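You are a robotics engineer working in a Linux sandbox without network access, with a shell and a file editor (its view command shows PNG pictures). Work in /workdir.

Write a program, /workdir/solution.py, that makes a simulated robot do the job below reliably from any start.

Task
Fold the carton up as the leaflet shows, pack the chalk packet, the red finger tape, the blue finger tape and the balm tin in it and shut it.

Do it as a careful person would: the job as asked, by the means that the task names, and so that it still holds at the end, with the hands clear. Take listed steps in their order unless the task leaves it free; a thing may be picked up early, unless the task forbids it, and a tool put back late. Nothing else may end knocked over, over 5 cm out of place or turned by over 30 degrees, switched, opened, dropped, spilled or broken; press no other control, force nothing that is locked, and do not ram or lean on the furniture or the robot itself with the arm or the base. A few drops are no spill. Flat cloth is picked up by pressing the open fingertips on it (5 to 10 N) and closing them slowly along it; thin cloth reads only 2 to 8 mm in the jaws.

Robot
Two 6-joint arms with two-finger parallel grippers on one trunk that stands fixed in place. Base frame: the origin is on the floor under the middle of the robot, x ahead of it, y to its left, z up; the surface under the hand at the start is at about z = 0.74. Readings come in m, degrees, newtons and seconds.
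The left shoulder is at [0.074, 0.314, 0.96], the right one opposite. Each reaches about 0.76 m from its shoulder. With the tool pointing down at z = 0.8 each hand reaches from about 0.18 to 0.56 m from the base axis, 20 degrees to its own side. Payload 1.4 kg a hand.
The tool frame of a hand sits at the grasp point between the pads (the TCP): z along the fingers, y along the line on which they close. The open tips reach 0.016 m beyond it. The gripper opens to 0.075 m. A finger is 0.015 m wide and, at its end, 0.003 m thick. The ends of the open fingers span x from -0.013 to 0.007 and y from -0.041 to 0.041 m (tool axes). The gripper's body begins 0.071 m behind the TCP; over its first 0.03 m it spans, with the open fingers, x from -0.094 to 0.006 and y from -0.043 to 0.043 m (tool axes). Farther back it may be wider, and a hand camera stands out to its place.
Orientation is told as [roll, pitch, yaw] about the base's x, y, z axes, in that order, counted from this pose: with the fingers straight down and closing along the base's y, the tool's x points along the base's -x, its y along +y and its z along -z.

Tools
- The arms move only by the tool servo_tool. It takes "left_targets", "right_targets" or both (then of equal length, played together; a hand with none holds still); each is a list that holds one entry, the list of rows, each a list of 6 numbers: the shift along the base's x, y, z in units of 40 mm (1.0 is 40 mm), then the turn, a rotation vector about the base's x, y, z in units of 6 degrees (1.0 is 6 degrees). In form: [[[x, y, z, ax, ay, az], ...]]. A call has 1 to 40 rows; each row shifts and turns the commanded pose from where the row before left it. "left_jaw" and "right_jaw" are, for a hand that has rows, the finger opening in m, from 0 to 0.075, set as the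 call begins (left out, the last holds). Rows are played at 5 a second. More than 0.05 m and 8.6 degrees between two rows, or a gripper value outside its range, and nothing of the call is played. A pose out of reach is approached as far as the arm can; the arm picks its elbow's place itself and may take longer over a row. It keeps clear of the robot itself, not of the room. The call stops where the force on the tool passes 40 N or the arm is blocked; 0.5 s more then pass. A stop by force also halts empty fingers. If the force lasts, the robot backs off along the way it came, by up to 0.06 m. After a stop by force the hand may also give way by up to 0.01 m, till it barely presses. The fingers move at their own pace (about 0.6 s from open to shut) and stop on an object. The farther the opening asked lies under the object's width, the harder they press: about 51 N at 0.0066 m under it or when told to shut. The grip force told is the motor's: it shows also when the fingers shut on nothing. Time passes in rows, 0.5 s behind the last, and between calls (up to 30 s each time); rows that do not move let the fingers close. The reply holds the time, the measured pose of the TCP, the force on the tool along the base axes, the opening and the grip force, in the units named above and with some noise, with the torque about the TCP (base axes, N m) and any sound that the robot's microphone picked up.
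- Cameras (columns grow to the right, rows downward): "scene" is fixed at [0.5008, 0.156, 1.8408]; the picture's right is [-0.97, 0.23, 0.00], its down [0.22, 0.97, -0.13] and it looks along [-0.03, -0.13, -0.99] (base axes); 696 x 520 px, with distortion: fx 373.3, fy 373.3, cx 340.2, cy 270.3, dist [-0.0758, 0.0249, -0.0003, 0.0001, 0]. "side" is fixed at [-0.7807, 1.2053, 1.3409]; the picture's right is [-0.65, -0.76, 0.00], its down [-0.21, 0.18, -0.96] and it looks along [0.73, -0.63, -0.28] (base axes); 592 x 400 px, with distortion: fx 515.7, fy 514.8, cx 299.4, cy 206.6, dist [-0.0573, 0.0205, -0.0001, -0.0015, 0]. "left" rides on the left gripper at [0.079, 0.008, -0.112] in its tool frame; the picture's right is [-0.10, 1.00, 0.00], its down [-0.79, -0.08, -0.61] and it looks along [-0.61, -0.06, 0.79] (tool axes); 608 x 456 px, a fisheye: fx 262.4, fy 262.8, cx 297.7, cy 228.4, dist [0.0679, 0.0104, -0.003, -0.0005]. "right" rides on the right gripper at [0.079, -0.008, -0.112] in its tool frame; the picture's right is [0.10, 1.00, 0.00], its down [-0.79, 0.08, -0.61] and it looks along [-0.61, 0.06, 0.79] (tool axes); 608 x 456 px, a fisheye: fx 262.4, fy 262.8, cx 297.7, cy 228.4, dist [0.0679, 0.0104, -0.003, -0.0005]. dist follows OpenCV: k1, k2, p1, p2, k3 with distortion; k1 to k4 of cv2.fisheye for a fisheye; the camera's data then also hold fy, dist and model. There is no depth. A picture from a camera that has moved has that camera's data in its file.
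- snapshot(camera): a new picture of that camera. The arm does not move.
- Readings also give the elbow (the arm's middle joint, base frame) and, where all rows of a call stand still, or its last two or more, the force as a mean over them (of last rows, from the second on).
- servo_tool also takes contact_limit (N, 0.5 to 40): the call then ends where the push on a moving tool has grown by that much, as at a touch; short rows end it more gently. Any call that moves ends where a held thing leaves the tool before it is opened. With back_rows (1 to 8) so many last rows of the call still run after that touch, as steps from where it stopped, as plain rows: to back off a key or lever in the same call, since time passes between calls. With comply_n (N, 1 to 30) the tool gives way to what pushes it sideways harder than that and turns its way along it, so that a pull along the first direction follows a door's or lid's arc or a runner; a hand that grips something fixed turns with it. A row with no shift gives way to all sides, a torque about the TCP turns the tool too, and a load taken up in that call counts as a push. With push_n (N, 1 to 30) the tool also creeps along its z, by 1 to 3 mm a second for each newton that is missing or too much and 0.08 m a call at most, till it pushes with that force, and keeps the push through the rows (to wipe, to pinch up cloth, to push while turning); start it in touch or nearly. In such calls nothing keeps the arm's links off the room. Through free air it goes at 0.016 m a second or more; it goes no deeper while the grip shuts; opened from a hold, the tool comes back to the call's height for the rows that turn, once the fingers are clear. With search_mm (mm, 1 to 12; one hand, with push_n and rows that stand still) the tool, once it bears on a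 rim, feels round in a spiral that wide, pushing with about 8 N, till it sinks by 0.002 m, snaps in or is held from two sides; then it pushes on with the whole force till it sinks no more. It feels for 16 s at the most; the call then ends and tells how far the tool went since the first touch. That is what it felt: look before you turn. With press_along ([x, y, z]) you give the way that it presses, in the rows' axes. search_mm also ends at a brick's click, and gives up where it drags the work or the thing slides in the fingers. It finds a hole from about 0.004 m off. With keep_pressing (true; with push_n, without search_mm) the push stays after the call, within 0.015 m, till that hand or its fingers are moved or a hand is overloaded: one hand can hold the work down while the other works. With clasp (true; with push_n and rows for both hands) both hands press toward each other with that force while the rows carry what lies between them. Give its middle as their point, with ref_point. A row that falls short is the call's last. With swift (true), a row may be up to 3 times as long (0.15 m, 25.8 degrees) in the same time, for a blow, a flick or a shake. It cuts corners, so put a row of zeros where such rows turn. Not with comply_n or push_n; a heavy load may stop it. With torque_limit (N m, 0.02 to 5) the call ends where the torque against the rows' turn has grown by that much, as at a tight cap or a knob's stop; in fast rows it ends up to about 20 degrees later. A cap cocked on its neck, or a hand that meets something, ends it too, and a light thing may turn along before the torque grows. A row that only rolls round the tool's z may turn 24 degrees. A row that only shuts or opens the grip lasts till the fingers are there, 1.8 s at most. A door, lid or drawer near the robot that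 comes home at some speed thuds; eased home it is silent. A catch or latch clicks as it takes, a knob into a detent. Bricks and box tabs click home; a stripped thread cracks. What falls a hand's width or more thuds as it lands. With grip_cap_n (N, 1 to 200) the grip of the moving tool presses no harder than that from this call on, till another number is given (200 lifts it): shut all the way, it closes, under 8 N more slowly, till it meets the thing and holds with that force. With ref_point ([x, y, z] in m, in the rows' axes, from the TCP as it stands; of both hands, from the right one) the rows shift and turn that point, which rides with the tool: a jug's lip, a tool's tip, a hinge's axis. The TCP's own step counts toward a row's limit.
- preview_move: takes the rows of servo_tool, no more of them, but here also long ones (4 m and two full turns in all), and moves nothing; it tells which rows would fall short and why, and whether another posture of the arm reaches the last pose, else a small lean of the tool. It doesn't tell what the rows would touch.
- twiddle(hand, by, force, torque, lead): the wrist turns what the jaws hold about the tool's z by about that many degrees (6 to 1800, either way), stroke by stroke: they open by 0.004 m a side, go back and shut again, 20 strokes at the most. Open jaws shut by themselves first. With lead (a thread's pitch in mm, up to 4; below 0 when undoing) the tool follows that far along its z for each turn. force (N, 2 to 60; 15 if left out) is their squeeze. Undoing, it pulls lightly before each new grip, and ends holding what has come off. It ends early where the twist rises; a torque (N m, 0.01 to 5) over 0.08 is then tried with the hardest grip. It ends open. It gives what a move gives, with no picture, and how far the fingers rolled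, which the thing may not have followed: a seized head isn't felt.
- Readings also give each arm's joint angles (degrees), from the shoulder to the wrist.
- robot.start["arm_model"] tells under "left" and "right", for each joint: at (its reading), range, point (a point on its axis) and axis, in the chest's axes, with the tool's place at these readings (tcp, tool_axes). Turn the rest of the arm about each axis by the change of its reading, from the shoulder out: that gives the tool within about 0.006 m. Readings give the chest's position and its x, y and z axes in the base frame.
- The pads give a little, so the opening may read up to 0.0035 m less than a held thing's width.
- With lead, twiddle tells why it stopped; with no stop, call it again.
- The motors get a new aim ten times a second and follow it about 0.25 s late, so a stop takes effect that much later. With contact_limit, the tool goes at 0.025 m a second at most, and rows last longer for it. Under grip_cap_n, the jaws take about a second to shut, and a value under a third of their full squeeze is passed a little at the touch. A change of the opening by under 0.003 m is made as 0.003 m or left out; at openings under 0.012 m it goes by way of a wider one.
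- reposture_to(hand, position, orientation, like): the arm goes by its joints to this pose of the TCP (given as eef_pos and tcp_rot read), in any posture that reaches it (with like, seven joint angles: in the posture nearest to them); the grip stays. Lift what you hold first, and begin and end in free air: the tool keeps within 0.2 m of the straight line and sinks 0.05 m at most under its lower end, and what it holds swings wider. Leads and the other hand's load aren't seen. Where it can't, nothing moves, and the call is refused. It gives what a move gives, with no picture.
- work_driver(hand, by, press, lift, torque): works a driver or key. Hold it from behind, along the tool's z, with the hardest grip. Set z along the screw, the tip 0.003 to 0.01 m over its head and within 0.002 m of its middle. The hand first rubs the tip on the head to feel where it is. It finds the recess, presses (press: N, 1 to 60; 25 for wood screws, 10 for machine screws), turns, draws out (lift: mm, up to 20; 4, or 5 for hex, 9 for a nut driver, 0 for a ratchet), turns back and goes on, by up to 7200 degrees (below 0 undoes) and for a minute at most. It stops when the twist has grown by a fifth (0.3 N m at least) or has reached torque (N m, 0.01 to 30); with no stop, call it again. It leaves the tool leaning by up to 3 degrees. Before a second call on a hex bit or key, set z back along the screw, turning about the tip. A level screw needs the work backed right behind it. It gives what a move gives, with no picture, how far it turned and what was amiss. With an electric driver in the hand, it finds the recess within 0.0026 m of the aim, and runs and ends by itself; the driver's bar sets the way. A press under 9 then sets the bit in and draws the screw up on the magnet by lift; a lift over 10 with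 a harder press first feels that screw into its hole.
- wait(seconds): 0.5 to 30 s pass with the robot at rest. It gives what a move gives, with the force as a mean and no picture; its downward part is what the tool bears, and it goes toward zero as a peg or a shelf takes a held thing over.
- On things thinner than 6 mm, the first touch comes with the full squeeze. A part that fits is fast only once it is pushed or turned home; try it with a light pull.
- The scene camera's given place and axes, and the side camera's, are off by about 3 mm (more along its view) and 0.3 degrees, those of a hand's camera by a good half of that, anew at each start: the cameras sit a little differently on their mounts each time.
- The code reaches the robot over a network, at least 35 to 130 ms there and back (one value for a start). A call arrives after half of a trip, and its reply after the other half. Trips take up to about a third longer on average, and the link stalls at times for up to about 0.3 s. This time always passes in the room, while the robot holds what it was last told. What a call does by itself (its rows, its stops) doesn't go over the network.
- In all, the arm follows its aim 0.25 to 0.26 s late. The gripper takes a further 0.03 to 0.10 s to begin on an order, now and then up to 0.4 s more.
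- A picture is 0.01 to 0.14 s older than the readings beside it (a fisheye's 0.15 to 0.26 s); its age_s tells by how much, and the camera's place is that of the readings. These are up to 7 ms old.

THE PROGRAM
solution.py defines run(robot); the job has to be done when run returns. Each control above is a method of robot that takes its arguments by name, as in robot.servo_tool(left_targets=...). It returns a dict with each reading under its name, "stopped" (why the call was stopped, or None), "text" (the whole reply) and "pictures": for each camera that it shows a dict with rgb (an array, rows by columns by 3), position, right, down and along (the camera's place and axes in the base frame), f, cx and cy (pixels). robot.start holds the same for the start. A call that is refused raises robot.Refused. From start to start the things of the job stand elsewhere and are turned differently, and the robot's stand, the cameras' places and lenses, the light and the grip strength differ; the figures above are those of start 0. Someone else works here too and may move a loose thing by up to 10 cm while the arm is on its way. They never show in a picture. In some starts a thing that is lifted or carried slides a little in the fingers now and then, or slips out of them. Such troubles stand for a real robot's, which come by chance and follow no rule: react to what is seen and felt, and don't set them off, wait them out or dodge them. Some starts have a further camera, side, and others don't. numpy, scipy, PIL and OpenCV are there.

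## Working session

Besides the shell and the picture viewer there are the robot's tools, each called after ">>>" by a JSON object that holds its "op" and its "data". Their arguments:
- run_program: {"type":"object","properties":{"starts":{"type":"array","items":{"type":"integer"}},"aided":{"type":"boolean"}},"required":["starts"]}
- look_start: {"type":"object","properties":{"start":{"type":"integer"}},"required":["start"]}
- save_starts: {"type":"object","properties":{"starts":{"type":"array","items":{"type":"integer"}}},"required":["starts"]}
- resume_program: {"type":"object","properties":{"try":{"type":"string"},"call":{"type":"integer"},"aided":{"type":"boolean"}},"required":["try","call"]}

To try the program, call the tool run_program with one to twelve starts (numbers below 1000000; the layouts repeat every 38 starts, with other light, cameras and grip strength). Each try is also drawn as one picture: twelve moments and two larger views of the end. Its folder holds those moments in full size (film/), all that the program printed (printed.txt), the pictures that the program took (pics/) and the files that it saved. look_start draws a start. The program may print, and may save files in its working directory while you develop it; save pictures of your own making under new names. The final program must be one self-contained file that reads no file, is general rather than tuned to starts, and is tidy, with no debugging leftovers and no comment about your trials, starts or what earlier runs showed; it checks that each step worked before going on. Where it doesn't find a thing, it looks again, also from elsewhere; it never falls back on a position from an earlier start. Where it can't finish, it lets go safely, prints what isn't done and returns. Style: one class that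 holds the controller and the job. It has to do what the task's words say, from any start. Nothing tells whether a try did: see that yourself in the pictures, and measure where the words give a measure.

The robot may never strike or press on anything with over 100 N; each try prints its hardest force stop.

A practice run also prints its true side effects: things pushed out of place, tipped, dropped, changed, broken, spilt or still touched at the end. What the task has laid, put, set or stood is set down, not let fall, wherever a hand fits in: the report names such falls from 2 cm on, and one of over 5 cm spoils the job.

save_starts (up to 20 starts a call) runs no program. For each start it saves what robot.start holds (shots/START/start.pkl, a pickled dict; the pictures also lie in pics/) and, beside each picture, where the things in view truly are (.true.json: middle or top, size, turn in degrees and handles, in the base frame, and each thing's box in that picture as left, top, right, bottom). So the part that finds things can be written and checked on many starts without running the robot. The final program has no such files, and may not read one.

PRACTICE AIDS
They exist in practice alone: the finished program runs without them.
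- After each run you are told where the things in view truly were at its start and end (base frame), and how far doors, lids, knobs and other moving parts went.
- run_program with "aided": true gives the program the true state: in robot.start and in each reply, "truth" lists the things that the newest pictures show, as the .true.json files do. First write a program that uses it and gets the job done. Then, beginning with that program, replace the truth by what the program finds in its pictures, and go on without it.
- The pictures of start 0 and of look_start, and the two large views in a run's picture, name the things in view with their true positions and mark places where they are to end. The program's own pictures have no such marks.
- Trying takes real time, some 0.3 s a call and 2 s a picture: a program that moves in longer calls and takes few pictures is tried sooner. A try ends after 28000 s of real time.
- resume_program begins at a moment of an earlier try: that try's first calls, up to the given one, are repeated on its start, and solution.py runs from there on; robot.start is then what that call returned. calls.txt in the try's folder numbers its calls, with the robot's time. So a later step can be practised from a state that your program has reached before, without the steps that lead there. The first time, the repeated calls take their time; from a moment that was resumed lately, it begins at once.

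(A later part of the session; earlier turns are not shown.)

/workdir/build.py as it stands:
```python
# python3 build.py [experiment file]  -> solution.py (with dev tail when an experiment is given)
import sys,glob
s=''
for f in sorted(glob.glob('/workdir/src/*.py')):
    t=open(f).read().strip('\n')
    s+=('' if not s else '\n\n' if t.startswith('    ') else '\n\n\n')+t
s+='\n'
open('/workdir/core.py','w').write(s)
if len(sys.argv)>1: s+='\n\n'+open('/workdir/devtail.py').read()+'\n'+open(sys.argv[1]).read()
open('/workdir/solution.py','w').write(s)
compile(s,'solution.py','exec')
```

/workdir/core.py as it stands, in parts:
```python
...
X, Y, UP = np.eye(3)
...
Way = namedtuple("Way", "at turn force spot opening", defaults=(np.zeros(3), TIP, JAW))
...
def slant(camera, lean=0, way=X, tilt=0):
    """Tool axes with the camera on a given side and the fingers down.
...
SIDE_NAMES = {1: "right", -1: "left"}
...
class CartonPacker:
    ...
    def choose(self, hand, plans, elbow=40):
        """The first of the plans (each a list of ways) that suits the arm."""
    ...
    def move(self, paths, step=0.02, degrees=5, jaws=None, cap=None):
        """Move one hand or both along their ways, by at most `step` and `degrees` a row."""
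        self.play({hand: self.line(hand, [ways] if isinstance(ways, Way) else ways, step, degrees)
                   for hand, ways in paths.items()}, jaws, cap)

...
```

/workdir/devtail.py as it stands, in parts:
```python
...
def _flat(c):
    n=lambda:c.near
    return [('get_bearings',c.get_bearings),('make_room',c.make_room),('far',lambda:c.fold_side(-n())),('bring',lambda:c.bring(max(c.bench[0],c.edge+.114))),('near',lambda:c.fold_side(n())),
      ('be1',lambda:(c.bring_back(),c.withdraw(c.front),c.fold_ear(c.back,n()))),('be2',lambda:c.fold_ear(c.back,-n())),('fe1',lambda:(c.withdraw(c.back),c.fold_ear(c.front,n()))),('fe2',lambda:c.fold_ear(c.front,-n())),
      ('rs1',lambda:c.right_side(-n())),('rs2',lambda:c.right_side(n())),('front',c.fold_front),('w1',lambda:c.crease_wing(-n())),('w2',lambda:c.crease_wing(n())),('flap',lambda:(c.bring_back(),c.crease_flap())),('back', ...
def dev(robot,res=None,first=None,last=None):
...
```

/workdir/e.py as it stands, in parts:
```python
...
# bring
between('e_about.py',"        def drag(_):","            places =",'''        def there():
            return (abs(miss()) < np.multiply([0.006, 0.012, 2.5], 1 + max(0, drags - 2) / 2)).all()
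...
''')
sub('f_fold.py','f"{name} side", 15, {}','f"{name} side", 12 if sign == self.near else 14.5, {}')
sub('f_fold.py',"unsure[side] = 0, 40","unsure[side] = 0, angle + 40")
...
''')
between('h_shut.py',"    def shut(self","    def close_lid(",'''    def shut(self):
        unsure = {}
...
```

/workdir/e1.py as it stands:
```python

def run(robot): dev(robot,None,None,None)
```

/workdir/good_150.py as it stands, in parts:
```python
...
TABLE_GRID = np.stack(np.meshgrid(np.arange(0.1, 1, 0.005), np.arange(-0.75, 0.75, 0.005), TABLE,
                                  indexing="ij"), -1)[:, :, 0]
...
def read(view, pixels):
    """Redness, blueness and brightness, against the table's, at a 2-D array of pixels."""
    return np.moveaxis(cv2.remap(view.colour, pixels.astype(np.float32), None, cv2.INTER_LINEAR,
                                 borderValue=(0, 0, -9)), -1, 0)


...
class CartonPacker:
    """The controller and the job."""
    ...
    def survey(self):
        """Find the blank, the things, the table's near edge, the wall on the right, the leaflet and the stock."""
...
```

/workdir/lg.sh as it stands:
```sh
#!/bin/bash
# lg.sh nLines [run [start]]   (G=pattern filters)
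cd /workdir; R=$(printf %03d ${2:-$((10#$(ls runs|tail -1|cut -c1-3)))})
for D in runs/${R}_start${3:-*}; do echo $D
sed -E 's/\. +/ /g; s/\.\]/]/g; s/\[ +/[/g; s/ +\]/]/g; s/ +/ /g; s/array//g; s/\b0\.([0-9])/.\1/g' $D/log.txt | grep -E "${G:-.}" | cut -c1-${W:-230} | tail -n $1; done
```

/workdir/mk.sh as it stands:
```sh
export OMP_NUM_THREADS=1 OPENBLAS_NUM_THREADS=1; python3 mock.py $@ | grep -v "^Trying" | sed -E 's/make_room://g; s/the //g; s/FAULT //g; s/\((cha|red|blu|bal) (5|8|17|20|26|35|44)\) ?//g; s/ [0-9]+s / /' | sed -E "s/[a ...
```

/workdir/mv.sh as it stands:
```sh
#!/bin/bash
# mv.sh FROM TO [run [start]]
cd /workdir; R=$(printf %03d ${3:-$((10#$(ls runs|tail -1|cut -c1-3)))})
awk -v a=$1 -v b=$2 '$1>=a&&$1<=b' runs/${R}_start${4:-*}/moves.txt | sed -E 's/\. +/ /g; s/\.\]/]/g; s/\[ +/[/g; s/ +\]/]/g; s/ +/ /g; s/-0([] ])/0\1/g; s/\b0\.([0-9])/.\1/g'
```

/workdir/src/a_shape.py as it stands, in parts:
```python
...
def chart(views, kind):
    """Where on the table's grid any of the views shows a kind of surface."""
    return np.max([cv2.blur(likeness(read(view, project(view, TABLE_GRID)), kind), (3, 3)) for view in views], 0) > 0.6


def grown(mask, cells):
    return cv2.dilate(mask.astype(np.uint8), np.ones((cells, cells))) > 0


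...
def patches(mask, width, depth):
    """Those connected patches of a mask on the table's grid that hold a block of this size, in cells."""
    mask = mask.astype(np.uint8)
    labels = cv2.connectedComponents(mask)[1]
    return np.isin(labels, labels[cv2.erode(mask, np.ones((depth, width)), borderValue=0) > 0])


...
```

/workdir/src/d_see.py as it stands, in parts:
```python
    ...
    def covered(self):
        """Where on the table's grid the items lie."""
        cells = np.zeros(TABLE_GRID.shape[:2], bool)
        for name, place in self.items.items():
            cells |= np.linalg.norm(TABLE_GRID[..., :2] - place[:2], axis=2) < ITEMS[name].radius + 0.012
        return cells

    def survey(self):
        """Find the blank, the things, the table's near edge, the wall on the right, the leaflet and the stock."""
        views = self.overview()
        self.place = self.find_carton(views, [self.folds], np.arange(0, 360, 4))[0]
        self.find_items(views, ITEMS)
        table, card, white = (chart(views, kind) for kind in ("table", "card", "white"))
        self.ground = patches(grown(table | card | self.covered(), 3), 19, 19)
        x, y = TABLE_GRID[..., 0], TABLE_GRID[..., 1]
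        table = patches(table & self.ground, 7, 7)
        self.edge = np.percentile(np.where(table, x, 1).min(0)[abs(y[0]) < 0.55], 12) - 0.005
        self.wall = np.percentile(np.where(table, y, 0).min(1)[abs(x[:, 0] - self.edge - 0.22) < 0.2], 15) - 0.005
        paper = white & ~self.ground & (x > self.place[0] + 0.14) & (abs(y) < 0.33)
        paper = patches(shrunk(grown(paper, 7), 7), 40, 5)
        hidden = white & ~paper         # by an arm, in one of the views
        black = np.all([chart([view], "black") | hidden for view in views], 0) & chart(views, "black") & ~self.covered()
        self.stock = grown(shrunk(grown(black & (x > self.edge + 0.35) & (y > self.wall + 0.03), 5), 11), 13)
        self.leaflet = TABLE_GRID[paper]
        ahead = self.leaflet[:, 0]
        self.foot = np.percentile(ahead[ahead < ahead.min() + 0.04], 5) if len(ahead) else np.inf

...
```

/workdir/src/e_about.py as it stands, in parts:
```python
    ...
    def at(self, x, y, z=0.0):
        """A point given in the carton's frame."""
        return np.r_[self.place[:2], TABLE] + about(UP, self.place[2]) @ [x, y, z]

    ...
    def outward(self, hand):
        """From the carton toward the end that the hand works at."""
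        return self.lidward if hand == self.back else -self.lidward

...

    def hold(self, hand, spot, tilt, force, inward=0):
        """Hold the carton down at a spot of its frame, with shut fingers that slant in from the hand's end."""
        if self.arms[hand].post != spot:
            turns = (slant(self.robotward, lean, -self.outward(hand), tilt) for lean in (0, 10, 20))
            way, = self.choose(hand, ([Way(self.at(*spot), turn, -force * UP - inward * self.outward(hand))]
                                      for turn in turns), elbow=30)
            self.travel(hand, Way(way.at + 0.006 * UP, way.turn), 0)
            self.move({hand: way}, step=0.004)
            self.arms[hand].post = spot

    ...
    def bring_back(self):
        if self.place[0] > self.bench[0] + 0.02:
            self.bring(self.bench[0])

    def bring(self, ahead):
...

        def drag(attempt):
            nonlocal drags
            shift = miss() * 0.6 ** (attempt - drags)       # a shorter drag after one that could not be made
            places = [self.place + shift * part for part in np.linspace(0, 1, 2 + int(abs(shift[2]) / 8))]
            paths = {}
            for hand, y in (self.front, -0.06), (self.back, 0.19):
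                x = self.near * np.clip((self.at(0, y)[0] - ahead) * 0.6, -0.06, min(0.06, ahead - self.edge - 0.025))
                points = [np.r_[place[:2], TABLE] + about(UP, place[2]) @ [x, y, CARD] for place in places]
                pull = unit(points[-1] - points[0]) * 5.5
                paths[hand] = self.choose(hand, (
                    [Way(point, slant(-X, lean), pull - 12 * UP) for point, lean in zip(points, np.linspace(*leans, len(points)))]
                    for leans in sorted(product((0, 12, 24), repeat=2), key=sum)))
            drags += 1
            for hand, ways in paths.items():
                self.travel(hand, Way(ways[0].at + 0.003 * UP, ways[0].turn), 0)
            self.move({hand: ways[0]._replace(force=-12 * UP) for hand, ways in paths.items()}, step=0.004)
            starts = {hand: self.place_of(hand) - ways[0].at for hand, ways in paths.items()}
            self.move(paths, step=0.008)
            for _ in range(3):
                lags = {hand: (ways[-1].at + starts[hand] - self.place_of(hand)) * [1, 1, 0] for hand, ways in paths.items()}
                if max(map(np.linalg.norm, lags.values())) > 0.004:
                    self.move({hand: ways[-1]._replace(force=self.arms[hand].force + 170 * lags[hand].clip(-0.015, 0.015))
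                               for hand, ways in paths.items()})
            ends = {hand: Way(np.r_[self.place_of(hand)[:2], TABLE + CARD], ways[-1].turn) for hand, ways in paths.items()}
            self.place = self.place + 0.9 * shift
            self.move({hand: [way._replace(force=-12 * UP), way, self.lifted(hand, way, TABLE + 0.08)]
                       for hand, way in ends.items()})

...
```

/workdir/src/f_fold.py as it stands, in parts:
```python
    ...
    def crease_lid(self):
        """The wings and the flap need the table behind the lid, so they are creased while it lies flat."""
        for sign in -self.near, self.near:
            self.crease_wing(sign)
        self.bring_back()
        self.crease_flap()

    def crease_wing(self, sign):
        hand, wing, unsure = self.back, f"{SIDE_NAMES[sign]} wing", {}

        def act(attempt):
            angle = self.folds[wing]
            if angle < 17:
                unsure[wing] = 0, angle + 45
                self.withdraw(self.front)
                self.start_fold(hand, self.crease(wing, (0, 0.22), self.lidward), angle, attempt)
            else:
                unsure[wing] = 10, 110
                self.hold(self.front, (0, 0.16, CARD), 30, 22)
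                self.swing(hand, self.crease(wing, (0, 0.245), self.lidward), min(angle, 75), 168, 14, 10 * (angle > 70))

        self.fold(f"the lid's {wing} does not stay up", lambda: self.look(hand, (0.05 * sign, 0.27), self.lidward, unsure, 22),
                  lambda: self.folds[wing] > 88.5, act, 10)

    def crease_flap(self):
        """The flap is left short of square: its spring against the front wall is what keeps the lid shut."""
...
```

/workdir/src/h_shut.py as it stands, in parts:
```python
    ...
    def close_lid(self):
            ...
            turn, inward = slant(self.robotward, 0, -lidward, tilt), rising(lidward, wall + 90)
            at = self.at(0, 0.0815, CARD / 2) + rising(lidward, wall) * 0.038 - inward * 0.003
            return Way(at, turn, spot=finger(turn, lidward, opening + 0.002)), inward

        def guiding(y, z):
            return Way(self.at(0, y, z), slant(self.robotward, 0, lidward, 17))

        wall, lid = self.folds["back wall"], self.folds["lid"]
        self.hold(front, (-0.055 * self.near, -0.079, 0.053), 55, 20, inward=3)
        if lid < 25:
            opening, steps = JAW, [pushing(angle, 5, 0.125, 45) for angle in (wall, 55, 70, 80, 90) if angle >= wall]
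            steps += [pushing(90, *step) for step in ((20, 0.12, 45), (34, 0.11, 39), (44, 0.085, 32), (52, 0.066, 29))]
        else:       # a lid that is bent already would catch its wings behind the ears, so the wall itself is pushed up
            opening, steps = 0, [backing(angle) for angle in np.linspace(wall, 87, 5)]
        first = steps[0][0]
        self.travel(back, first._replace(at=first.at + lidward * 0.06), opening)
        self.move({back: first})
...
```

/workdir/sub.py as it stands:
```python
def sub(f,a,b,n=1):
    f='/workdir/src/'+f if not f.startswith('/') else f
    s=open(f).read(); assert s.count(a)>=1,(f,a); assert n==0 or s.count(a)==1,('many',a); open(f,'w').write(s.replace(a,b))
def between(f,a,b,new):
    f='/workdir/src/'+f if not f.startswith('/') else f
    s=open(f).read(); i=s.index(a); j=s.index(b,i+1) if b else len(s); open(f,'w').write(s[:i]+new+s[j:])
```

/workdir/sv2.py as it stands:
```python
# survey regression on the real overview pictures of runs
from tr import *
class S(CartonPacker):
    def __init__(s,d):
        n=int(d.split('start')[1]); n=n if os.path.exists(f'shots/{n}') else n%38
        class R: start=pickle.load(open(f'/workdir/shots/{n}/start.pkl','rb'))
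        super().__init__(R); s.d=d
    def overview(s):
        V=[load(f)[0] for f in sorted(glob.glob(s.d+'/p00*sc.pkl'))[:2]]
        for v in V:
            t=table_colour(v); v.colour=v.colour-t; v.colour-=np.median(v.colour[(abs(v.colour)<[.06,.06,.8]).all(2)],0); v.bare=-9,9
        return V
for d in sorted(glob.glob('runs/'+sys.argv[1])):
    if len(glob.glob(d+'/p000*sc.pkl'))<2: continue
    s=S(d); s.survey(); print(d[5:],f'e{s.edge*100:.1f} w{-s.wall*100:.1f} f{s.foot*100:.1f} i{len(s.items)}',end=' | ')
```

```bash
cd /workdir && sed -n 1,40p mock.py | cut -c1-260; cat sv3.py | cut -c1-240 | head -40; grep -n -A14 "def view" src/d_see.py; grep -n -A14 "^def develop" src/a_shape.py
```

```text
# kinematic mock: no physics, truth for vision; reports Faults and hull conflicts
import sys,json,pickle,traceback
from off import *
import os; SEED=int(os.environ.get('SEED',0))
class Ref(Exception): pass
class Mock(CartonPacker):
    def __init__(s,n):
        class R: start=pickle.load(open(f'/workdir/shots/{n}/start.pkl','rb')); Refused=Ref
        s.w={h:JAW for h in HANDS}; s.n=n; s.out=[]; s.rowsn=0; s.stage=''; s.carrying=None; s.seenw=set(); s.ready=False
        super().__init__(R); s.ready=True; s.rng=np.random.default_rng(n+SEED)
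        for a in s.arms.values(): a.error=s.rng.normal(size=len(ARM_ERROR))*ARM_ERROR*.8
        d=json.load(open(f'/workdir/shots/{n}/pics/000_scene.true.json')); T=d if isinstance(d,list) else d['things']
        for c in 'side','left','right':
            try: d=json.load(open(f'/workdir/shots/{n}/pics/000_{c}.true.json')); T+=d if isinstance(d,list) else d['things']
            except FileNotFoundError: pass
        s.true={}
        for t in T:
            if 'centre' not in t or 'yaw' not in t: continue
            k=t['name']; k=('red ' if t['centre'][1]>0 else 'blue ')+k if k=='finger tape' else k
            s.true.setdefault(k,np.r_[t['centre'][:2],t['yaw']])
    def joints(s,h): return s.arms[h].goal if s.ready else super().joints(h)
    def load(s,h): return np.zeros(6)
    def width(s,h): return s.w[h]
    def call(s,control,**a):
        if control=='snapshot': return s.robot.start
        return dict(text='',stopped=None)
    def peer(s,*a):
        super().peer(*a); return s.view('scene') if s.stage=='shut' else None
    def view(s,c): return super().view(c) if c=='scene' or s.stage=='get_bearings' else None
    def note(s,v,u): pass
    def bring(s,x):
        if x not in (s.bench[0],s.first_bench[0]): s.out.append(f'[{s.stage[-5:]} {x:.3f}]')
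        super().bring(x); s.place=np.r_[x,s.bench[1:]]+s.rng.uniform(-1,1,3)*[.006,.012,2.5]
    def warn(s,*a):
        k=(s.stage,a[0])
        if k not in s.seenw: s.seenw.add(k); s.out.append(f'{s.stage}:'+' '.join(str(x) for x in a))
    def send(s,commands,extras):
        for h,cs in commands.items():
            s.arms[h].command=cs[-1]; s.rowsn+=len(cs)/len(commands)+3/len(commands)
            if h+'_jaw' in extras: s.w[h]=max(extras[h+'_jaw'],.048 if s.carrying else 0)
import sys; sys.argv=[sys.argv[0],'none']+sys.argv[1:]
exec(open('sv2.py').read())
ims=[]
for d in [x for a in sys.argv[2:] for x in sorted(glob.glob('runs/'+a))]:
    s=S(d); s.survey(); v=s.overview()[1]; px=project(v,TABLE_GRID).astype(np.float32)
    im=cv2.remap(np.ascontiguousarray(v.rgb[...,::-1]),px[...,0],px[...,1],1).astype(float)*1.3
    e=s.stock&~shrunk(s.stock,3); im[e]=(0,0,255)
    ims.append(im[::-1,::-1][15:130].clip(0,255).astype(np.uint8).copy()); cv2.putText(ims[-1],d[-3:],(3,110),0,.4,(0,255,255),1)
sheet(ims,4)
3:    def view(self, camera):
4-        """A new picture, with its colours taken against the table's and the camera's true place."""
5-        self.call("wait", seconds=0.5)
6-        view = develop(self.call("snapshot", camera=camera)["pictures"][camera])
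7-        view.colour -= self.table_colour[camera]
8-        table = view.colour[(abs(view.colour) < [0.06, 0.06, 0.8]).all(2)]
9-        view.colour -= np.median(table, 0) if len(table) > 3000 else 0
10-        view.bare = self.edge + 0.012, self.foot - 0.005
11-        if camera in HANDS:
12-            self.arms[camera].droop += 0.12 * np.clip(self.load(camera) / STIFFNESS, -DEGREE, DEGREE)
13-            read_tcp, read_turn = self.chain(camera, self.joints(camera))[:2]
14-            tcp, turn = self.pose(camera)
15-            view.mount = read_turn.T @ (view.eye - read_tcp), read_turn.T @ view.axes
16-            view.eye, view.axes = tcp + turn @ (view.mount[0] + self.arms[camera].error[17:]), turn @ view.mount[1]
17-        return view
--
174:    def viewpoint(self, hand, spread, high):
175-        """A pose, drawn at random, from which the hand sees the blank: all of it from high up, or as at work."""
176-        side, homeward = HANDS[hand], self.homeward(hand, self.at(0, 0.07))
177-        for _ in range(100):
178-            x, y, z, roll, lean, tilt = spread.uniform([-0.1, -0.08, 0.06, -25, 0, -25], [0.11, 0.22, 0.13, 115, 30, 45])
179-            point, camera = np.r_[self.bench[:2] + [x, side * y], TABLE], about(UP, -side * roll) @ -X
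180-            if high:
181-                camera = about(UP, roll - 45) @ homeward
182-                point, z, lean, tilt = self.at(0, 0.07) + camera * (0.1 + x) + homeward * y / 2, 0.2, lean / 2, tilt / 2
183-            way = raised(Way(point, slant(camera, lean, side * np.cross(UP, camera), tilt)), TABLE + z)
184-            if self.clear_of_room(way._replace(at=way.at + 0.03 * X)) and not self.hindrance(hand, [way], 50):
185-                return way
186-        raise Fault(f"the {hand} hand cannot get over the blank")
187-
188-    def calibrate(self, hand, spread):
128:def develop(picture):
129-    """A view: the camera's data, and the logarithms of red over green, blue over green, and brightness."""
130-    light = np.log(cv2.GaussianBlur(picture["rgb"].astype(np.float32), (0, 0), 0.7) + 2)
131-    return SimpleNamespace(
132-        colour=np.dstack([light[..., 0] - light[..., 1], light[..., 2] - light[..., 1], light.mean(2)]),
133-        eye=np.array(picture["position"], float),
134-        axes=square(np.array([picture[way] for way in ("right", "down", "along")]).T),
135-        focal=np.array([picture["f"], picture.get("fy", picture["f"])]), centre=np.array([picture["cx"], picture["cy"]]),
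136-        dist=picture.get("dist", [0] * 5), fisheye=picture.get("model") == "fisheye")
137-
138-
139-def table_colour(view):
140-    """Whatever a camera's cast, the table is the greenest surface ahead of the robot."""
141-    colours = read(view, project(view, TABLE_GRID[45:90, 60:260])).reshape(3, -1).T
142-    colours = colours[colours[:, 2] > np.percentile(colours[:, 2], 90) - 1.2]
```

```bash
cd /workdir && cat sv2.py | cut -c1-240 | head -30; python3 - <<'E'
from sub import *
sub('d_see.py','''        black = np.all([chart([view], "black") | hidden for view in views], 0) & chart(views, "black") & ~self.covered()
''','''        black = np.all([chart([view], "black") | hidden for view in views], 0) & chart(views, "black")
        black &= ~self.covered() & ~grown(patches(card, 19, 19), 3)
''')
E
python3 build.py; sed -n '/^def patches/,/^$/p' src/a_shape.py
```

```text
# survey regression on the real overview pictures of runs
from tr import *
class S(CartonPacker):
    def __init__(s,d):
        n=int(d.split('start')[1]); n=n if os.path.exists(f'shots/{n}') else n%38
        class R: start=pickle.load(open(f'/workdir/shots/{n}/start.pkl','rb'))
        super().__init__(R); s.d=d
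    def overview(s):
        V=[load(f)[0] for f in sorted(glob.glob(s.d+'/p00*sc.pkl'))[:2]]
        for v in V:
            t=table_colour(v); v.colour=v.colour-t; v.colour-=np.median(v.colour[(abs(v.colour)<[.06,.06,.8]).all(2)],0); v.bare=-9,9
        return V
for d in sorted(glob.glob('runs/'+sys.argv[1])):
    if len(glob.glob(d+'/p000*sc.pkl'))<2: continue
    s=S(d); s.survey(); print(d[5:],f'e{s.edge*100:.1f} w{-s.wall*100:.1f} f{s.foot*100:.1f} i{len(s.items)}',end=' | ')
def patches(mask, width, depth):
    """Those connected patches of a mask on the table's grid that hold a block of this size, in cells."""
    mask = mask.astype(np.uint8)
    labels = cv2.connectedComponents(mask)[1]
    return np.isin(labels, labels[cv2.erode(mask, np.ones((depth, width)), borderValue=0) > 0])
```

```bash
cd /workdir && cat > sv4.py <<'E'
# stock mask: blobs in front of the leaflet, and cells lost against the older build
import sys; sys.argv=[sys.argv[0],'none']+sys.argv[1:]
exec(open('sv2.py').read())
import good_150 as G
x,y=TABLE_GRID[...,0],TABLE_GRID[...,1]
for d in [x for a in sys.argv[2:] for x in sorted(glob.glob('runs/'+a))]:
    if len(glob.glob(d+'/p000*sc.pkl'))<2: continue
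    s=S(d); s.survey(); new=s.stock; s.items={}; G.CartonPacker.survey(s); old=s.stock
    front=new&(x<s.foot+.02)&(abs(y)<.3)
    print(d[5:],new.sum(),'lost',(old&~new).sum(),'front',front.sum(),TABLE_GRID[front].mean(0)[:2].round(2) if front.any() else '',end=' | ')
E
OMP_NUM_THREADS=1 timeout 550 python3 sv4.py '151_*' '147_*' '144_*' '137_*' '135_*' '123_*'
```

```text
151_start301 3912 lost 169 front 0  | 151_start303 5338 lost 0 front 0  | 147_start179 4977 lost 0 front 0  | 147_start180 2934 lost 0 front 0  | 147_start183 3664 lost 0 front 0  | 147_start184 5874 lost 0 front 0  | 147_start185 5062 lost 0 front 0  | 147_start187 5683 lost 0 front 0  | 147_start188 3907 lost 0 front 0  | 147_start189 2957 lost 0 front 0  | 147_start195 4845 lost 0 front 0  | 147_start209 3762 lost 0 front 0  | 147_start213 5718 lost 0 front 852 [ 0.58 -0.  ] | 147_start216 4296 lost 0 front 0  | 144_start160 5125 lost 0 front 0  | 144_start161 5068 lost 0 front 27 [ 0.54 -0.29] | 144_start162 2052 lost 0 front 0  | 144_start164 5416 lost 0 front 0  | 144_start167 3934 lost 0 front 0  | 144_start168 5438 lost 0 front 0  | 144_start169 3863 lost 0 front 0  | 144_start172 3864 lost 0 front 0  | 144_start175 4457 lost 0 front 149 [0.57 0.27] | 144_start176 2226 lost 0 front 0  | 144_start177 4357 lost 0 front 189 [ 0.52 -0.08] | 144_start178 4632 lost 0 front 0  | 137_start114 4278 lost 0 front 0  | 137_start115 5643 lost 0 front 630 [ 0.59 -0.07] | 137_start116 4940 lost 0 front 0  | 137_start117 2002 lost 0 front 0  | 137_start118 4677 lost 0 front 0  | 137_start119 4536 lost 0 front 0  | 137_start120 3958 lost 0 front 0  | 137_start121 2335 lost 0 front 0  | 137_start125 4909 lost 0 front 0  | 137_start133 3827 lost 0 front 0  | 137_start141 4678 lost 0 front 0  | 137_start151 4725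 lost 0 front 0  | 135_start103 3737 lost 0 front 0  | 135_start105 5189 lost 0 front 0  | 135_start106 3338 lost 0 front 0  | 135_start110 4440 lost 0 front 0  | 135_start113 4699 lost 0 front 0  | 135_start89 5629 lost 0 front 0  | 135_start90 3590 lost 0 front 0  | 135_start94 4764 lost 0 front 0  | 135_start97 3488 lost 0 front 0  | 135_start98 6244 lost 0 front 567 [ 0.63 -0.04] | 123_start65 4312 lost 0 front 182 [0.56 0.11] | 123_start66 3643 lost 0 front 0  | 123_start67 5453 lost 0 front 0  | 123_start68 2652 lost 0 front 0  | 123_start69 4849 lost 0 front 0  | 123_start70 5628 lost 0 front 0  | 123_start71 5200 lost 0 front 0  | 123_start72 4808 lost 0 front 0  | 123_start73 5635 lost 0 front 0  | 123_start75 5472 lost 0 front 0  | 
```

```bash
cd /workdir && OMP_NUM_THREADS=1 python3 sv3.py 147_start213 144_start161 144_start175 144_start177 137_start115 135_start98 123_start65 151_start301; grep -n "def sheet" -A6 tr.py off.py | head
```

```text
tr.py:20:def sheet(ims,cols,out='m1.png',sc=1):
tr.py-21-    H=max(i.shape[0] for i in ims);W=max(i.shape[1] for i in ims)
tr.py-22-    ims=[cv2.copyMakeBorder(i,0,H-i.shape[0],0,W-i.shape[1],0) for i in ims]
tr.py-23-    while len(ims)%cols: ims.append(ims[0]*0)
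tr.py-24-    cv2.imwrite(out,cv2.resize(np.vstack([np.hstack(ims[i:i+cols]) for i in range(0,len(ims),cols)]),None,fx=sc,fy=sc,interpolation=cv2.INTER_AREA))
```

View /workdir/v.png

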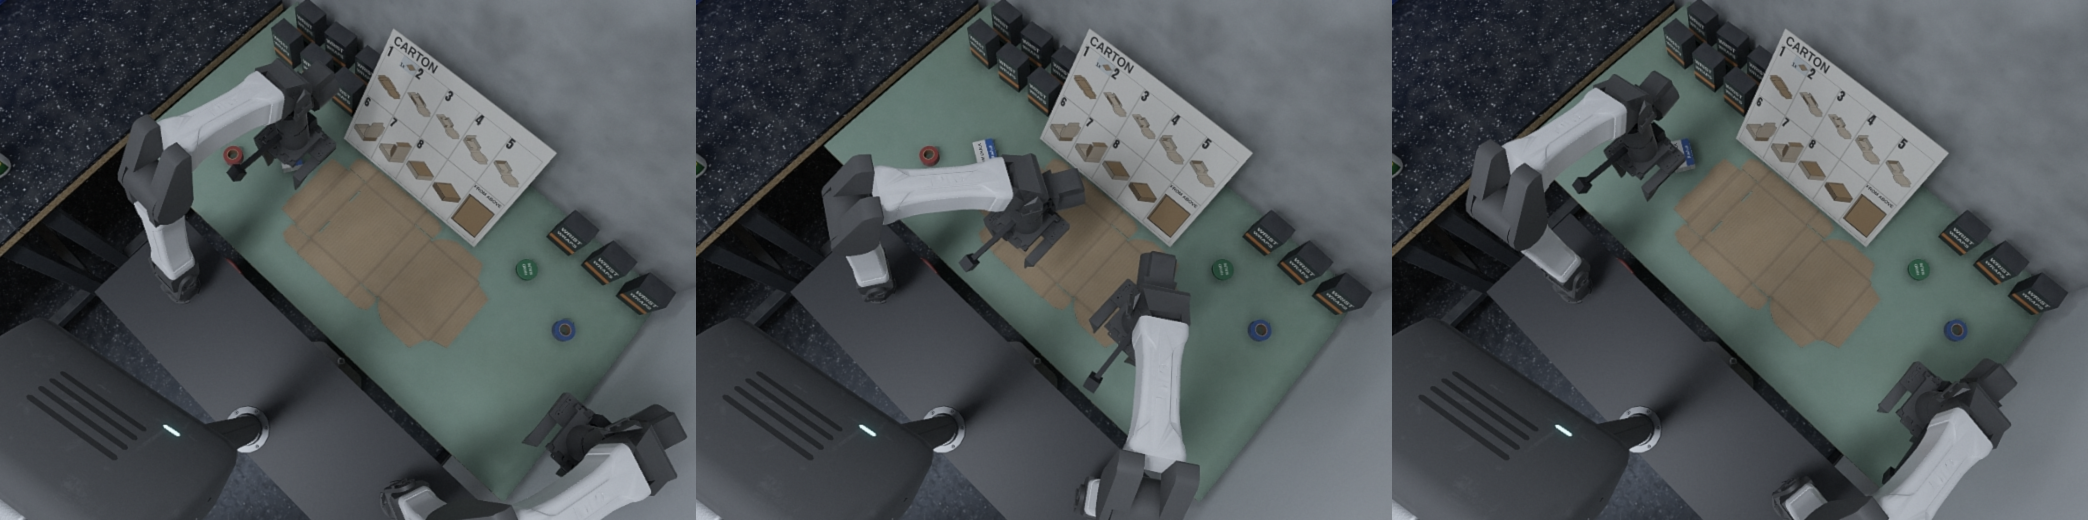

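View /workdir/m1.png

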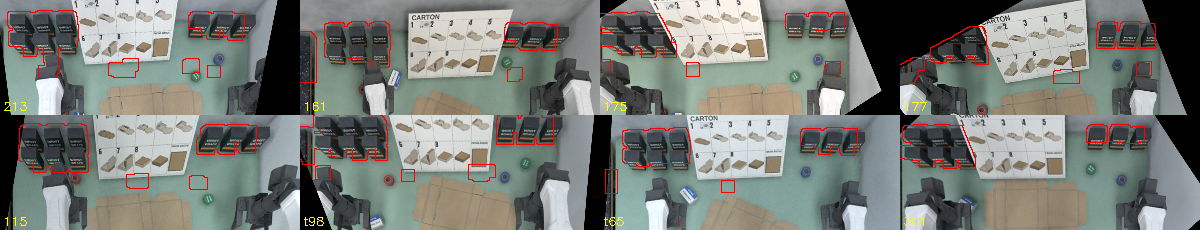

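```bash
cd /workdir && python3 - <<'E'
from sub import *
between('d_see.py','        hidden = white & ~paper ','        self.stock = grown(','''        black = np.array([chart([view], "black") for view in views])
        hidden = np.array([chart([view], "white") for view in views]) & ~paper       # by an arm
        black = (black | hidden).all(0) & black.any(0) & ~self.covered()
''')
E
python3 build.py; OMP_NUM_THREADS=1 timeout 550 python3 sv4.py '151_*' '147_*' '144_*' '137_*' '135_*' '123_*' | sed 's/_start/:/g; s/ front 0 //g'
```

```text
151:301 3912 lost 169 | 151:303 5338 lost 0 | 147:179 4977 lost 0 | 147:180 2934 lost 0 | 147:183 3664 lost 0 | 147:184 5874 lost 0 | 147:185 5062 lost 0 | 147:187 5683 lost 0 | 147:188 3907 lost 0 | 147:189 2957 lost 0 | 147:195 4845 lost 0 | 147:209 3762 lost 0 | 147:213 4291 lost 1427 | 147:216 4296 lost 0 | 144:160 5125 lost 0 | 144:161 4837 lost 231 | 144:162 2052 lost 0 | 144:164 5416 lost 0 | 144:167 3934 lost 0 | 144:168 5438 lost 0 | 144:169 3863 lost 0 | 144:172 3864 lost 0 | 144:175 3897 lost 560 | 144:176 2226 lost 0 | 144:177 3517 lost 840 | 144:178 4632 lost 0 | 137:114 4278 lost 0 | 137:115 4995 lost 648 | 137:116 4940 lost 0 | 137:117 2002 lost 0 | 137:118 4677 lost 0 | 137:119 4536 lost 0 | 137:120 3958 lost 0 | 137:121 2335 lost 0 | 137:125 4909 lost 0 | 137:133 3827 lost 0 | 137:141 4678 lost 0 | 137:151 4664 lost 61 | 135:103 3737 lost 0 | 135:105 5189 lost 0 | 135:106 3338 lost 0 | 135:110 4440 lost 0 | 135:113 4696 lost 3 | 135:89 5609 lost 20 | 135:90 3590 lost 0 | 135:94 4764 lost 0 | 135:97 3488 lost 0 | 135:98 5356 lost 888 | 123:65 4130 lost 182 | 123:66 3643 lost 0 | 123:67 5453 lost 0 | 123:68 2652 lost 0 | 123:69 4849 lost 0 | 123:70 5628 lost 0 | 123:71 5200 lost 0 | 123:72 4808 lost 0 | 123:73 5608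 lost 27 | 123:75 5472 lost 0 | 
```

```bash
cd /workdir && OMP_NUM_THREADS=1 python3 sv3.py 147_start213 144_start161 144_start175 144_start177 137_start115 135_start98 123_start65 151_start301 137_start151 135_start89 123_start73 135_start113
```

```text
(no output)
```

View /workdir/m1.png

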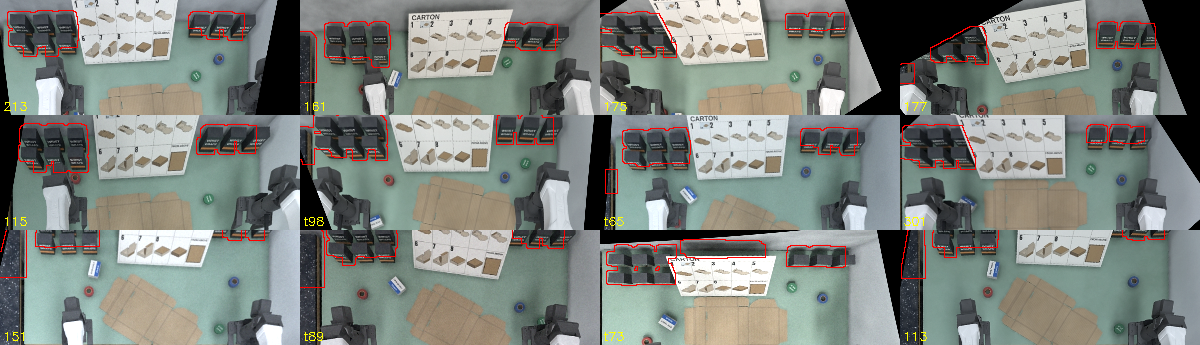

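```bash
cd /workdir; awk '$1>=625 && $1<=730' runs/151_start301/log.txt | sed -E 's/\. +/ /g; s/ +/ /g' | cut -c1-200; ./mv.sh 645 690 151 301; sed -n 1146,1150p core.py; grep -E "^669 " -A12 runs/151_start301/texts.txt | cut -c1-200 | head -24
```

```text
636 le [0.425 0.054] 179.4 q=0.74 e=[1.9 0.5 0.4] rfe=89/89
636 #### fold_ear left -1 t=674 real=612
641 le [0.425 0.054] 179.4 q=0.69 e=[1.3 0.1 0.4] lfe=-20/-19
641 > start_ear left -19.681
643 !! FAULT OutOfReach('the work is too far for the left hand') [('act', 1310), ('f', 2004), ('start_ear', 1335), ('choose', 589)] 
652 #### bring t=695 real=633
657 le [0.424 0.052] 179.1 q=0.66 e=[ 0.6 -1.6 0.1] lbe=82/88
669 !! STOP stopped in row 4 (left hand): the force on the tool passed its limit at 40 N (the readings are from after the stop); the commanded pose is now the measured one
669 !! FAULT Stopped('stopped in row 4 (left hand): the force on the tool passed its limit at 40 N (the readings are from after the stop); the commanded pose is now the measured one') [('drag', 1148),
684 le [0.423 0.053] 179.0 q=0.66 e=[-0.6 -0.3 -0 ] lbe=81/88
705 le [0.412 0.058] 179.5 q=0.65 e=[1.2 1.3 0.5]
710 le [0.412 0.056] 179.5 q=0.74 e=[ 1.3 -0.1 0.5] lfe=-20/-19 lbe=81/88
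717 > start_ear left -20.021
719 !! FAULT OutOfReach('the work is too far for the left hand') [('act', 1310), ('f', 2004), ('start_ear', 1335), ('choose', 589)] 
728 #### bring t=787 real=704
646 l [-40 -110 129] err [-.1 -.7 -1.5] dr [0 1 0] F [0 0 0] w 74.6 g .1
648 l [139 -284 141] err [-1.2 -.6 1.2] dr [0 0 0] F [0 0 -1] w 74.6 g .1
650 r [1 109 151] err [1 .9 .4] dr [0 0 0] F [0 0 -1] w .0 g 35.6
652 r [128 394 142] err [2.6 .6 2.2] dr [0 -1 0] F [0 0 -2] w .0 g 35.3
655 l [-3 -60 93] err [3 -.1 3] dr [0 0 1] F [0 0 -2] w 74.6 g .0
661 l [10 -60 77] err [-.5 -.5 1.3] dr [0 0 -1] F [0 0 0] w .0 g 37.7
663 l [9 -59 8] err [.3 -1.2 1.9] dr [0 0 0] F [0 0 0] w .0 g 38.3
665 r [4 189 69] err [3.6 .9 2.4] dr [1 0 0] F [0 0 -2] w .0 g 35.6
667 r [6 189 7] err [1.6 1.5 .7] dr [0 0 0] F [0 0 -1] w .0 g 35.7
671 l [10 -63 129] err [.5 .6 -1.7] dr [0 0 0] F [0 0 1] w .0 g .1
674 l [137 -284 141] err [1.5 -1.6 .8] dr [0 -1 0] F [0 0 -1] w .0 g .1
676 r [5 190 129] err [2 -.2 -.8] dr [0 0 0] F [0 0 0] w .0 g 35.4
679 r [126 394 142] err [2 -.4 1.8] dr [0 -1 -1] F [0 0 -1] w .0 g 35.3
682 l [0 -63 92] err [.1 2.8 2.3] dr [0 0 1] F [0 0 -1] w 74.4 g .0
688 l [9 -60 79] err [-.4 -.4 2.8] dr [0 0 -1] F [0 0 0] w .0 g 38.1
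690 l [9 -61 7] err [.4 .5 .8] dr [0 0 0] F [0 0 0] w .0 g 38.5
            drags += 1
            for hand, ways in paths.items():
                self.travel(hand, Way(ways[0].at + 0.003 * UP, ways[0].turn), 0)
            self.move({hand: ways[0]._replace(force=-12 * UP) for hand, ways in paths.items()}, step=0.004)
            starts = {hand: self.place_of(hand) - ways[0].at for hand, ways in paths.items()}
669 servo_tool time: 714.0
left_eef_pos: [0.4012, 0.108, 0.7586]
left_tcp_rot: [0.6, -0.3, -0.7]
left_wrist_force: [0.1, 0.1, -0.7]
left_torque: [0.06, 0.02, 0.01]
left_width: 0.0
left_gripper_force: 0.2
left_joint angles: [26.8, 48.6, 0.0, 87.7, 43.7, 90.6, 26.1]
left_elbow: [0.2551, 0.2021, 1.1352]
right_eef_pos: [0.4, -0.1427, 0.7592]
right_tcp_rot: [-1.4, 1.2, -0.5]
right_wrist_force: [0.2, -0.6, 1.0]
right_torque: [-0.01, -0.03, 0.02]
```

```bash
cd /workdir && python3 - <<'E'
from sub import *
sub('e_about.py','''                    self.move({hand: ways[-1]._replace(force=self.arms[hand].force + 170 * lags[hand].clip(-0.015, 0.015))
                               for hand, ways in paths.items()})
''','''                    self.move({hand: ways[-1]._replace(force=tug(hand, lags[hand])) for hand, ways in paths.items()})
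''')
sub('e_about.py','''        def drag(attempt):
            nonlocal drags
''','''        def tug(hand, lag):
            """A push that makes up for the lag, short of one that would make the fingertip skid."""
            pull = self.arms[hand].force * [1, 1, 0] + 170 * lag.clip(-0.015, 0.015)
            return pull / max(1, np.linalg.norm(pull) / 7.5) - 12 * UP

        def drag(attempt):
            nonlocal drags
''')
sub('e_about.py','''    def hold(self, hand, spot, tilt, force, inward=0):
        """Hold the carton down at a spot of its frame, with shut fingers that slant in from the hand's end."""
        if self.arms[hand].post != spot:
            turns = (slant(self.robotward, lean, -self.outward(hand), tilt) for lean in (0, 10, 20))
            way, = self.choose(hand, ([Way(self.at(*spot), turn, -force * UP - inward * self.outward(hand))]
                                      for turn in turns), elbow=30)
''','''    def hold(self, hand, spot, tilt, force, inward=0, nearer=(0,)):
        """Hold the carton down at a spot of its frame, or if need be so much `nearer` to the robot,
        with shut fingers that slant in from the hand's end."""
        if self.arms[hand].post != spot:
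            out = self.outward(hand)
            way, = self.choose(hand, ([Way(self.at(*spot) + shift * self.robotward, slant(self.robotward, lean, -out, tilt),
                                           -force * UP - inward * out)]
                                      for shift, lean in product(nearer, (0, 10, 20))), elbow=30)
''')
sub('h_shut.py','55, 20, inward=3)','55, 20, inward=3, nearer=(0, 0.02, 0.04))')
sub('f_fold.py','''        """The wings and the flap need the table behind the lid, so they are creased while it lies flat."""
        for sign in -self.near, self.near:
            self.crease_wing(sign)
        self.bring_back()
        self.crease_flap()

    def crease_wing(self, sign):
        hand, wing, unsure = self.back, f"{SIDE_NAMES[sign]} wing", {}
''','''        """The wings and the flap need the table behind the lid, so they are creased while it lies flat.

        The wings get a second look, as one that has been brushed outward would catch on its side.
        """
        for sign in -self.near, self.near:
            self.crease_wing(sign)
        self.bring_back()
        self.crease_flap()
        for sign in self.near, -self.near:
            self.crease_wing(sign, 86)
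            self.bring_back()

    def crease_wing(self, sign, least=88.5):
        hand, wing = self.back, f"{SIDE_NAMES[sign]} wing"
        unsure = {wing: (40, 110)} if self.folds[wing] > 17 else {}
''')
sub('f_fold.py','lambda: self.folds[wing] > 88.5, act, 10)','lambda: self.folds[wing] > least, act, 10)')
E
grep -n "crease_wing\|'flap'" devtail.py | cut -c1-120; python3 - <<'E'
from sub import *
sub('/workdir/devtail.py',"('back',c.fold_back)]","('w3',lambda:[(c.crease_wing(k,86),c.bring_back()) for k in (n(),-n())]),('back',c.fold_back)]")
E
echo > x_extra.py; ./go.sh w3 shut 151 1327 303; tail -2 e1.py
```

```text
3:def _name(n): return n[7:].replace('lid flap','flap').replace('lid wing','wing')
92:PEEK={'close_lid':['back wall','lid','flap','left wing','right wing']}
99:for _n in 'make_room bring roll_front fold_side fold_ear right_side fold_front crease_wing crease_flap fold_back pack
105:      ('rs1',lambda:c.right_side(-n())),('rs2',lambda:c.right_side(n())),('front',c.fold_front),('w1',lambda:c.creas

def run(robot): dev(robot,(151,1327,'303'),'w3','shut')
```

>>> {"op": "resume_program", "data": {"try": "runs/151_start303", "call": 1327, "aided": true}}

```text
start 303: the program ran to its end; ended at 1859 s after 568 calls; force stops 0; side effects: none; picture: runs/152_start303/film.png
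truly, at the start (base frame, m): carton middle [0.514, 0.051, 0.741], turned 148.0 degrees; chalk packet middle [0.718, 0.278, 0.752], turned -12.0 degrees; carton inside top [0.513, 0.05, 0.743], turned 148.0 degrees; finger tape middle [0.608, 0.305, 0.75], turned 66.0 degrees; finger tape middle [0.657, -0.414, 0.75], turned 23.0 degrees; balm tin middle [0.423, -0.341, 0.75], turned 50.0 degrees; carton right lid wing middle [0.309, -0.07, 0.741], turned to 0.0 degrees (shut 90.0, open 0.0); carton lid flap middle [0.355, -0.207, 0.741], turned to 0.0 degrees (shut 90.0, open 0.0); carton lid middle [0.405, -0.125, 0.741], turned to -0.0 degrees (shut 90.0, open 0.0); carton right back ear middle [0.356, 0.025, 0.741], turned to 0.0 degrees (shut 90.0, open 0.0); carton back wall middle [0.458, -0.039, 0.741], turned to -0.0 degrees (shut 90.0, open 0.0); carton left lid wing middle [0.498, -0.186, 0.741], turned to 0.0 degrees (shut 90.0, open 0.0); carton left back ear middle [0.561, -0.102, 0.741], turned to 0.0 degrees (shut 90.0, open 0.0); carton right side middle [0.411, 0.115, 0.741], turned to 0.0 degrees (shut 90.0, open 0.0); carton left side middle [0.617, -0.013, 0.741], turned to 0.0 degrees (shut 90.0, open 0.0); carton right front ear middle [0.468, 0.206, 0.741], turned to -0.0 degrees (shut 90.0, open 0.0)
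truly, at the end (base frame, m): carton middle [0.422, 0.077, 0.741], turned -180.0 degrees; chalk packet middle [0.382, 0.047, 0.755], turned 1.0 degrees; carton inside top [0.422, 0.075, 0.743], turned -180.0 degrees; finger tape middle [0.465, 0.045, 0.753], turned -22.0 degrees; balm tin middle [0.462, 0.112, 0.753], turned 145.0 degrees; carton wall top middle [0.422, 0.155, 0.791], turned to 88.8 degrees (shut 90.0, open 0.0); carton right front ear middle [0.355, 0.155, 0.765], turned to 89.6 degrees (shut 90.0, open 0.0); carton front wall middle [0.422, 0.158, 0.766], turned to 89.4 degrees (shut 90.0, open 0.0); carton inner wall middle [0.422, 0.151, 0.767], turned to 90.3 degrees (shut 90.0, open 0.0); carton lid flap middle [0.422, 0.147, 0.764], turned to 84.9 degrees (shut 90.0, open 0.0); carton lid middle [0.422, 0.069, 0.787], turned to 94.8 degrees (shut 90.0, open 0.0); carton right side middle [0.326, 0.076, 0.766], turned to 91.1 degrees (shut 90.0, open 0.0); carton right lid wing middle [0.33, 0.071, 0.768], turned to 89.7 degrees (shut 90.0, open 0.0); carton left front ear middle [0.489, 0.155, 0.766], turned to 89.6 degrees (shut 90.0, open 0.0); carton left lid wing middle [0.51, 0.072, 0.769], turned to 102.6 degrees (shut 90.0, open 0.0); carton left side middle [0.519, 0.077, 0.766], turned to 89.7 degrees (shut 90.0, open 0.0)
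truly, parts that move: carton right lid wing turns from 90 (shut) to 0 (open) degrees: 0 at the start, 0 to 172 on the way, 89.7 at the end; carton lid flap turns from 90 (shut) to 0 (open) degrees: 0 at the start, 0 to 110.9 on the way, 84.9 at the end; carton lid turns from 90 (shut) to 0 (open) degrees: -0 at the start, -1.8 to 94.9 on the way, 94.8 at the end; carton right back ear turns from 90 (shut) to 0 (open) degrees: 0 at the start, -71.1 to 170.4 on the way, 90 at the end; carton back wall turns from 90 (shut) to 0 (open) degrees: -0 at the start, -0.1 to 90.6 on the way, 87.6 at the end; carton left lid wing turns from 90 (shut) to 0 (open) degrees: 0 at the start, 0 to 172 on the way, 102.6 at the end; carton left back ear turns from 90 (shut) to 0 (open) degrees: 0 at the start, -25.3 to 166.7 on the way, 89.4 at the end; carton right side turns from 90 (shut) to 0 (open) degrees: 0 at the start, 0 to 158.5 on the way, 91.1 at the end
```

```bash
cd /workdir; ./lg.sh 400 152 | head -16 | cut -c1-140; python3 build.py; cp solution.py good_152.py; grep -n "crease_wing\|def hold\|def fold\b\|def persist" mock.py | cut -c1-200; timeout 560 ./mk.sh 0 5 10 19 22 27 35 2>&1 | tail -20
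```

```text
runs/152_start303
1327 #### crease_wing 1 86 t=1375 real=0
1332 ri [.42 .061] 180.3 q=.67 e=[-.1 -.8 .3] rw=92/95 lw=93/75
1332 #### crease_wing -1 86 t=1380 real=7
1337 ri [.421 .06] 179.8 q=.63 e=[.6 -1.9 -.2] lw=77/75
1346 > swing right 75.0 168.0 14.0
1373 ri [.422 .059] 179.6 q=.71 e=[1.7 -3.5 -.4] lw=103/104
1373 #### fold_back t=1424 real=55
1378 ri [.419 .061] 179.8 q=.72 e=[-1.2 -1.2 -.2]
1387 > lift_lid
1404 ri [.421 .061] 179.7 q=.74 e=[.6 -1.1 -.3] bw=16/16
1404 > push_back_wall
1442 ri [.418 .062] 180.3 q=.75 e=[-2.5 -.3 .3] bw=34/34
1442 #### pack_item chalk packet t=1525 real=178
1455 le [.42 .059] 179.4 q=.72 e=[-.2 -2.7 -.6]
1455 item chal .00 None 
5: [sides 0.414] (blu 51) 
19: [sides 0.460] [e_lid 0.457] (turn) pack:room l [0.76 0.41 0.82] pack:table -0.007 (bal 48) 
22: (bal 32)
```

```bash
cd /workdir && python3 build.py && cmp solution.py good_152.py && echo "clean build = good_152.py"
```

```text
clean build = good_152.py
```

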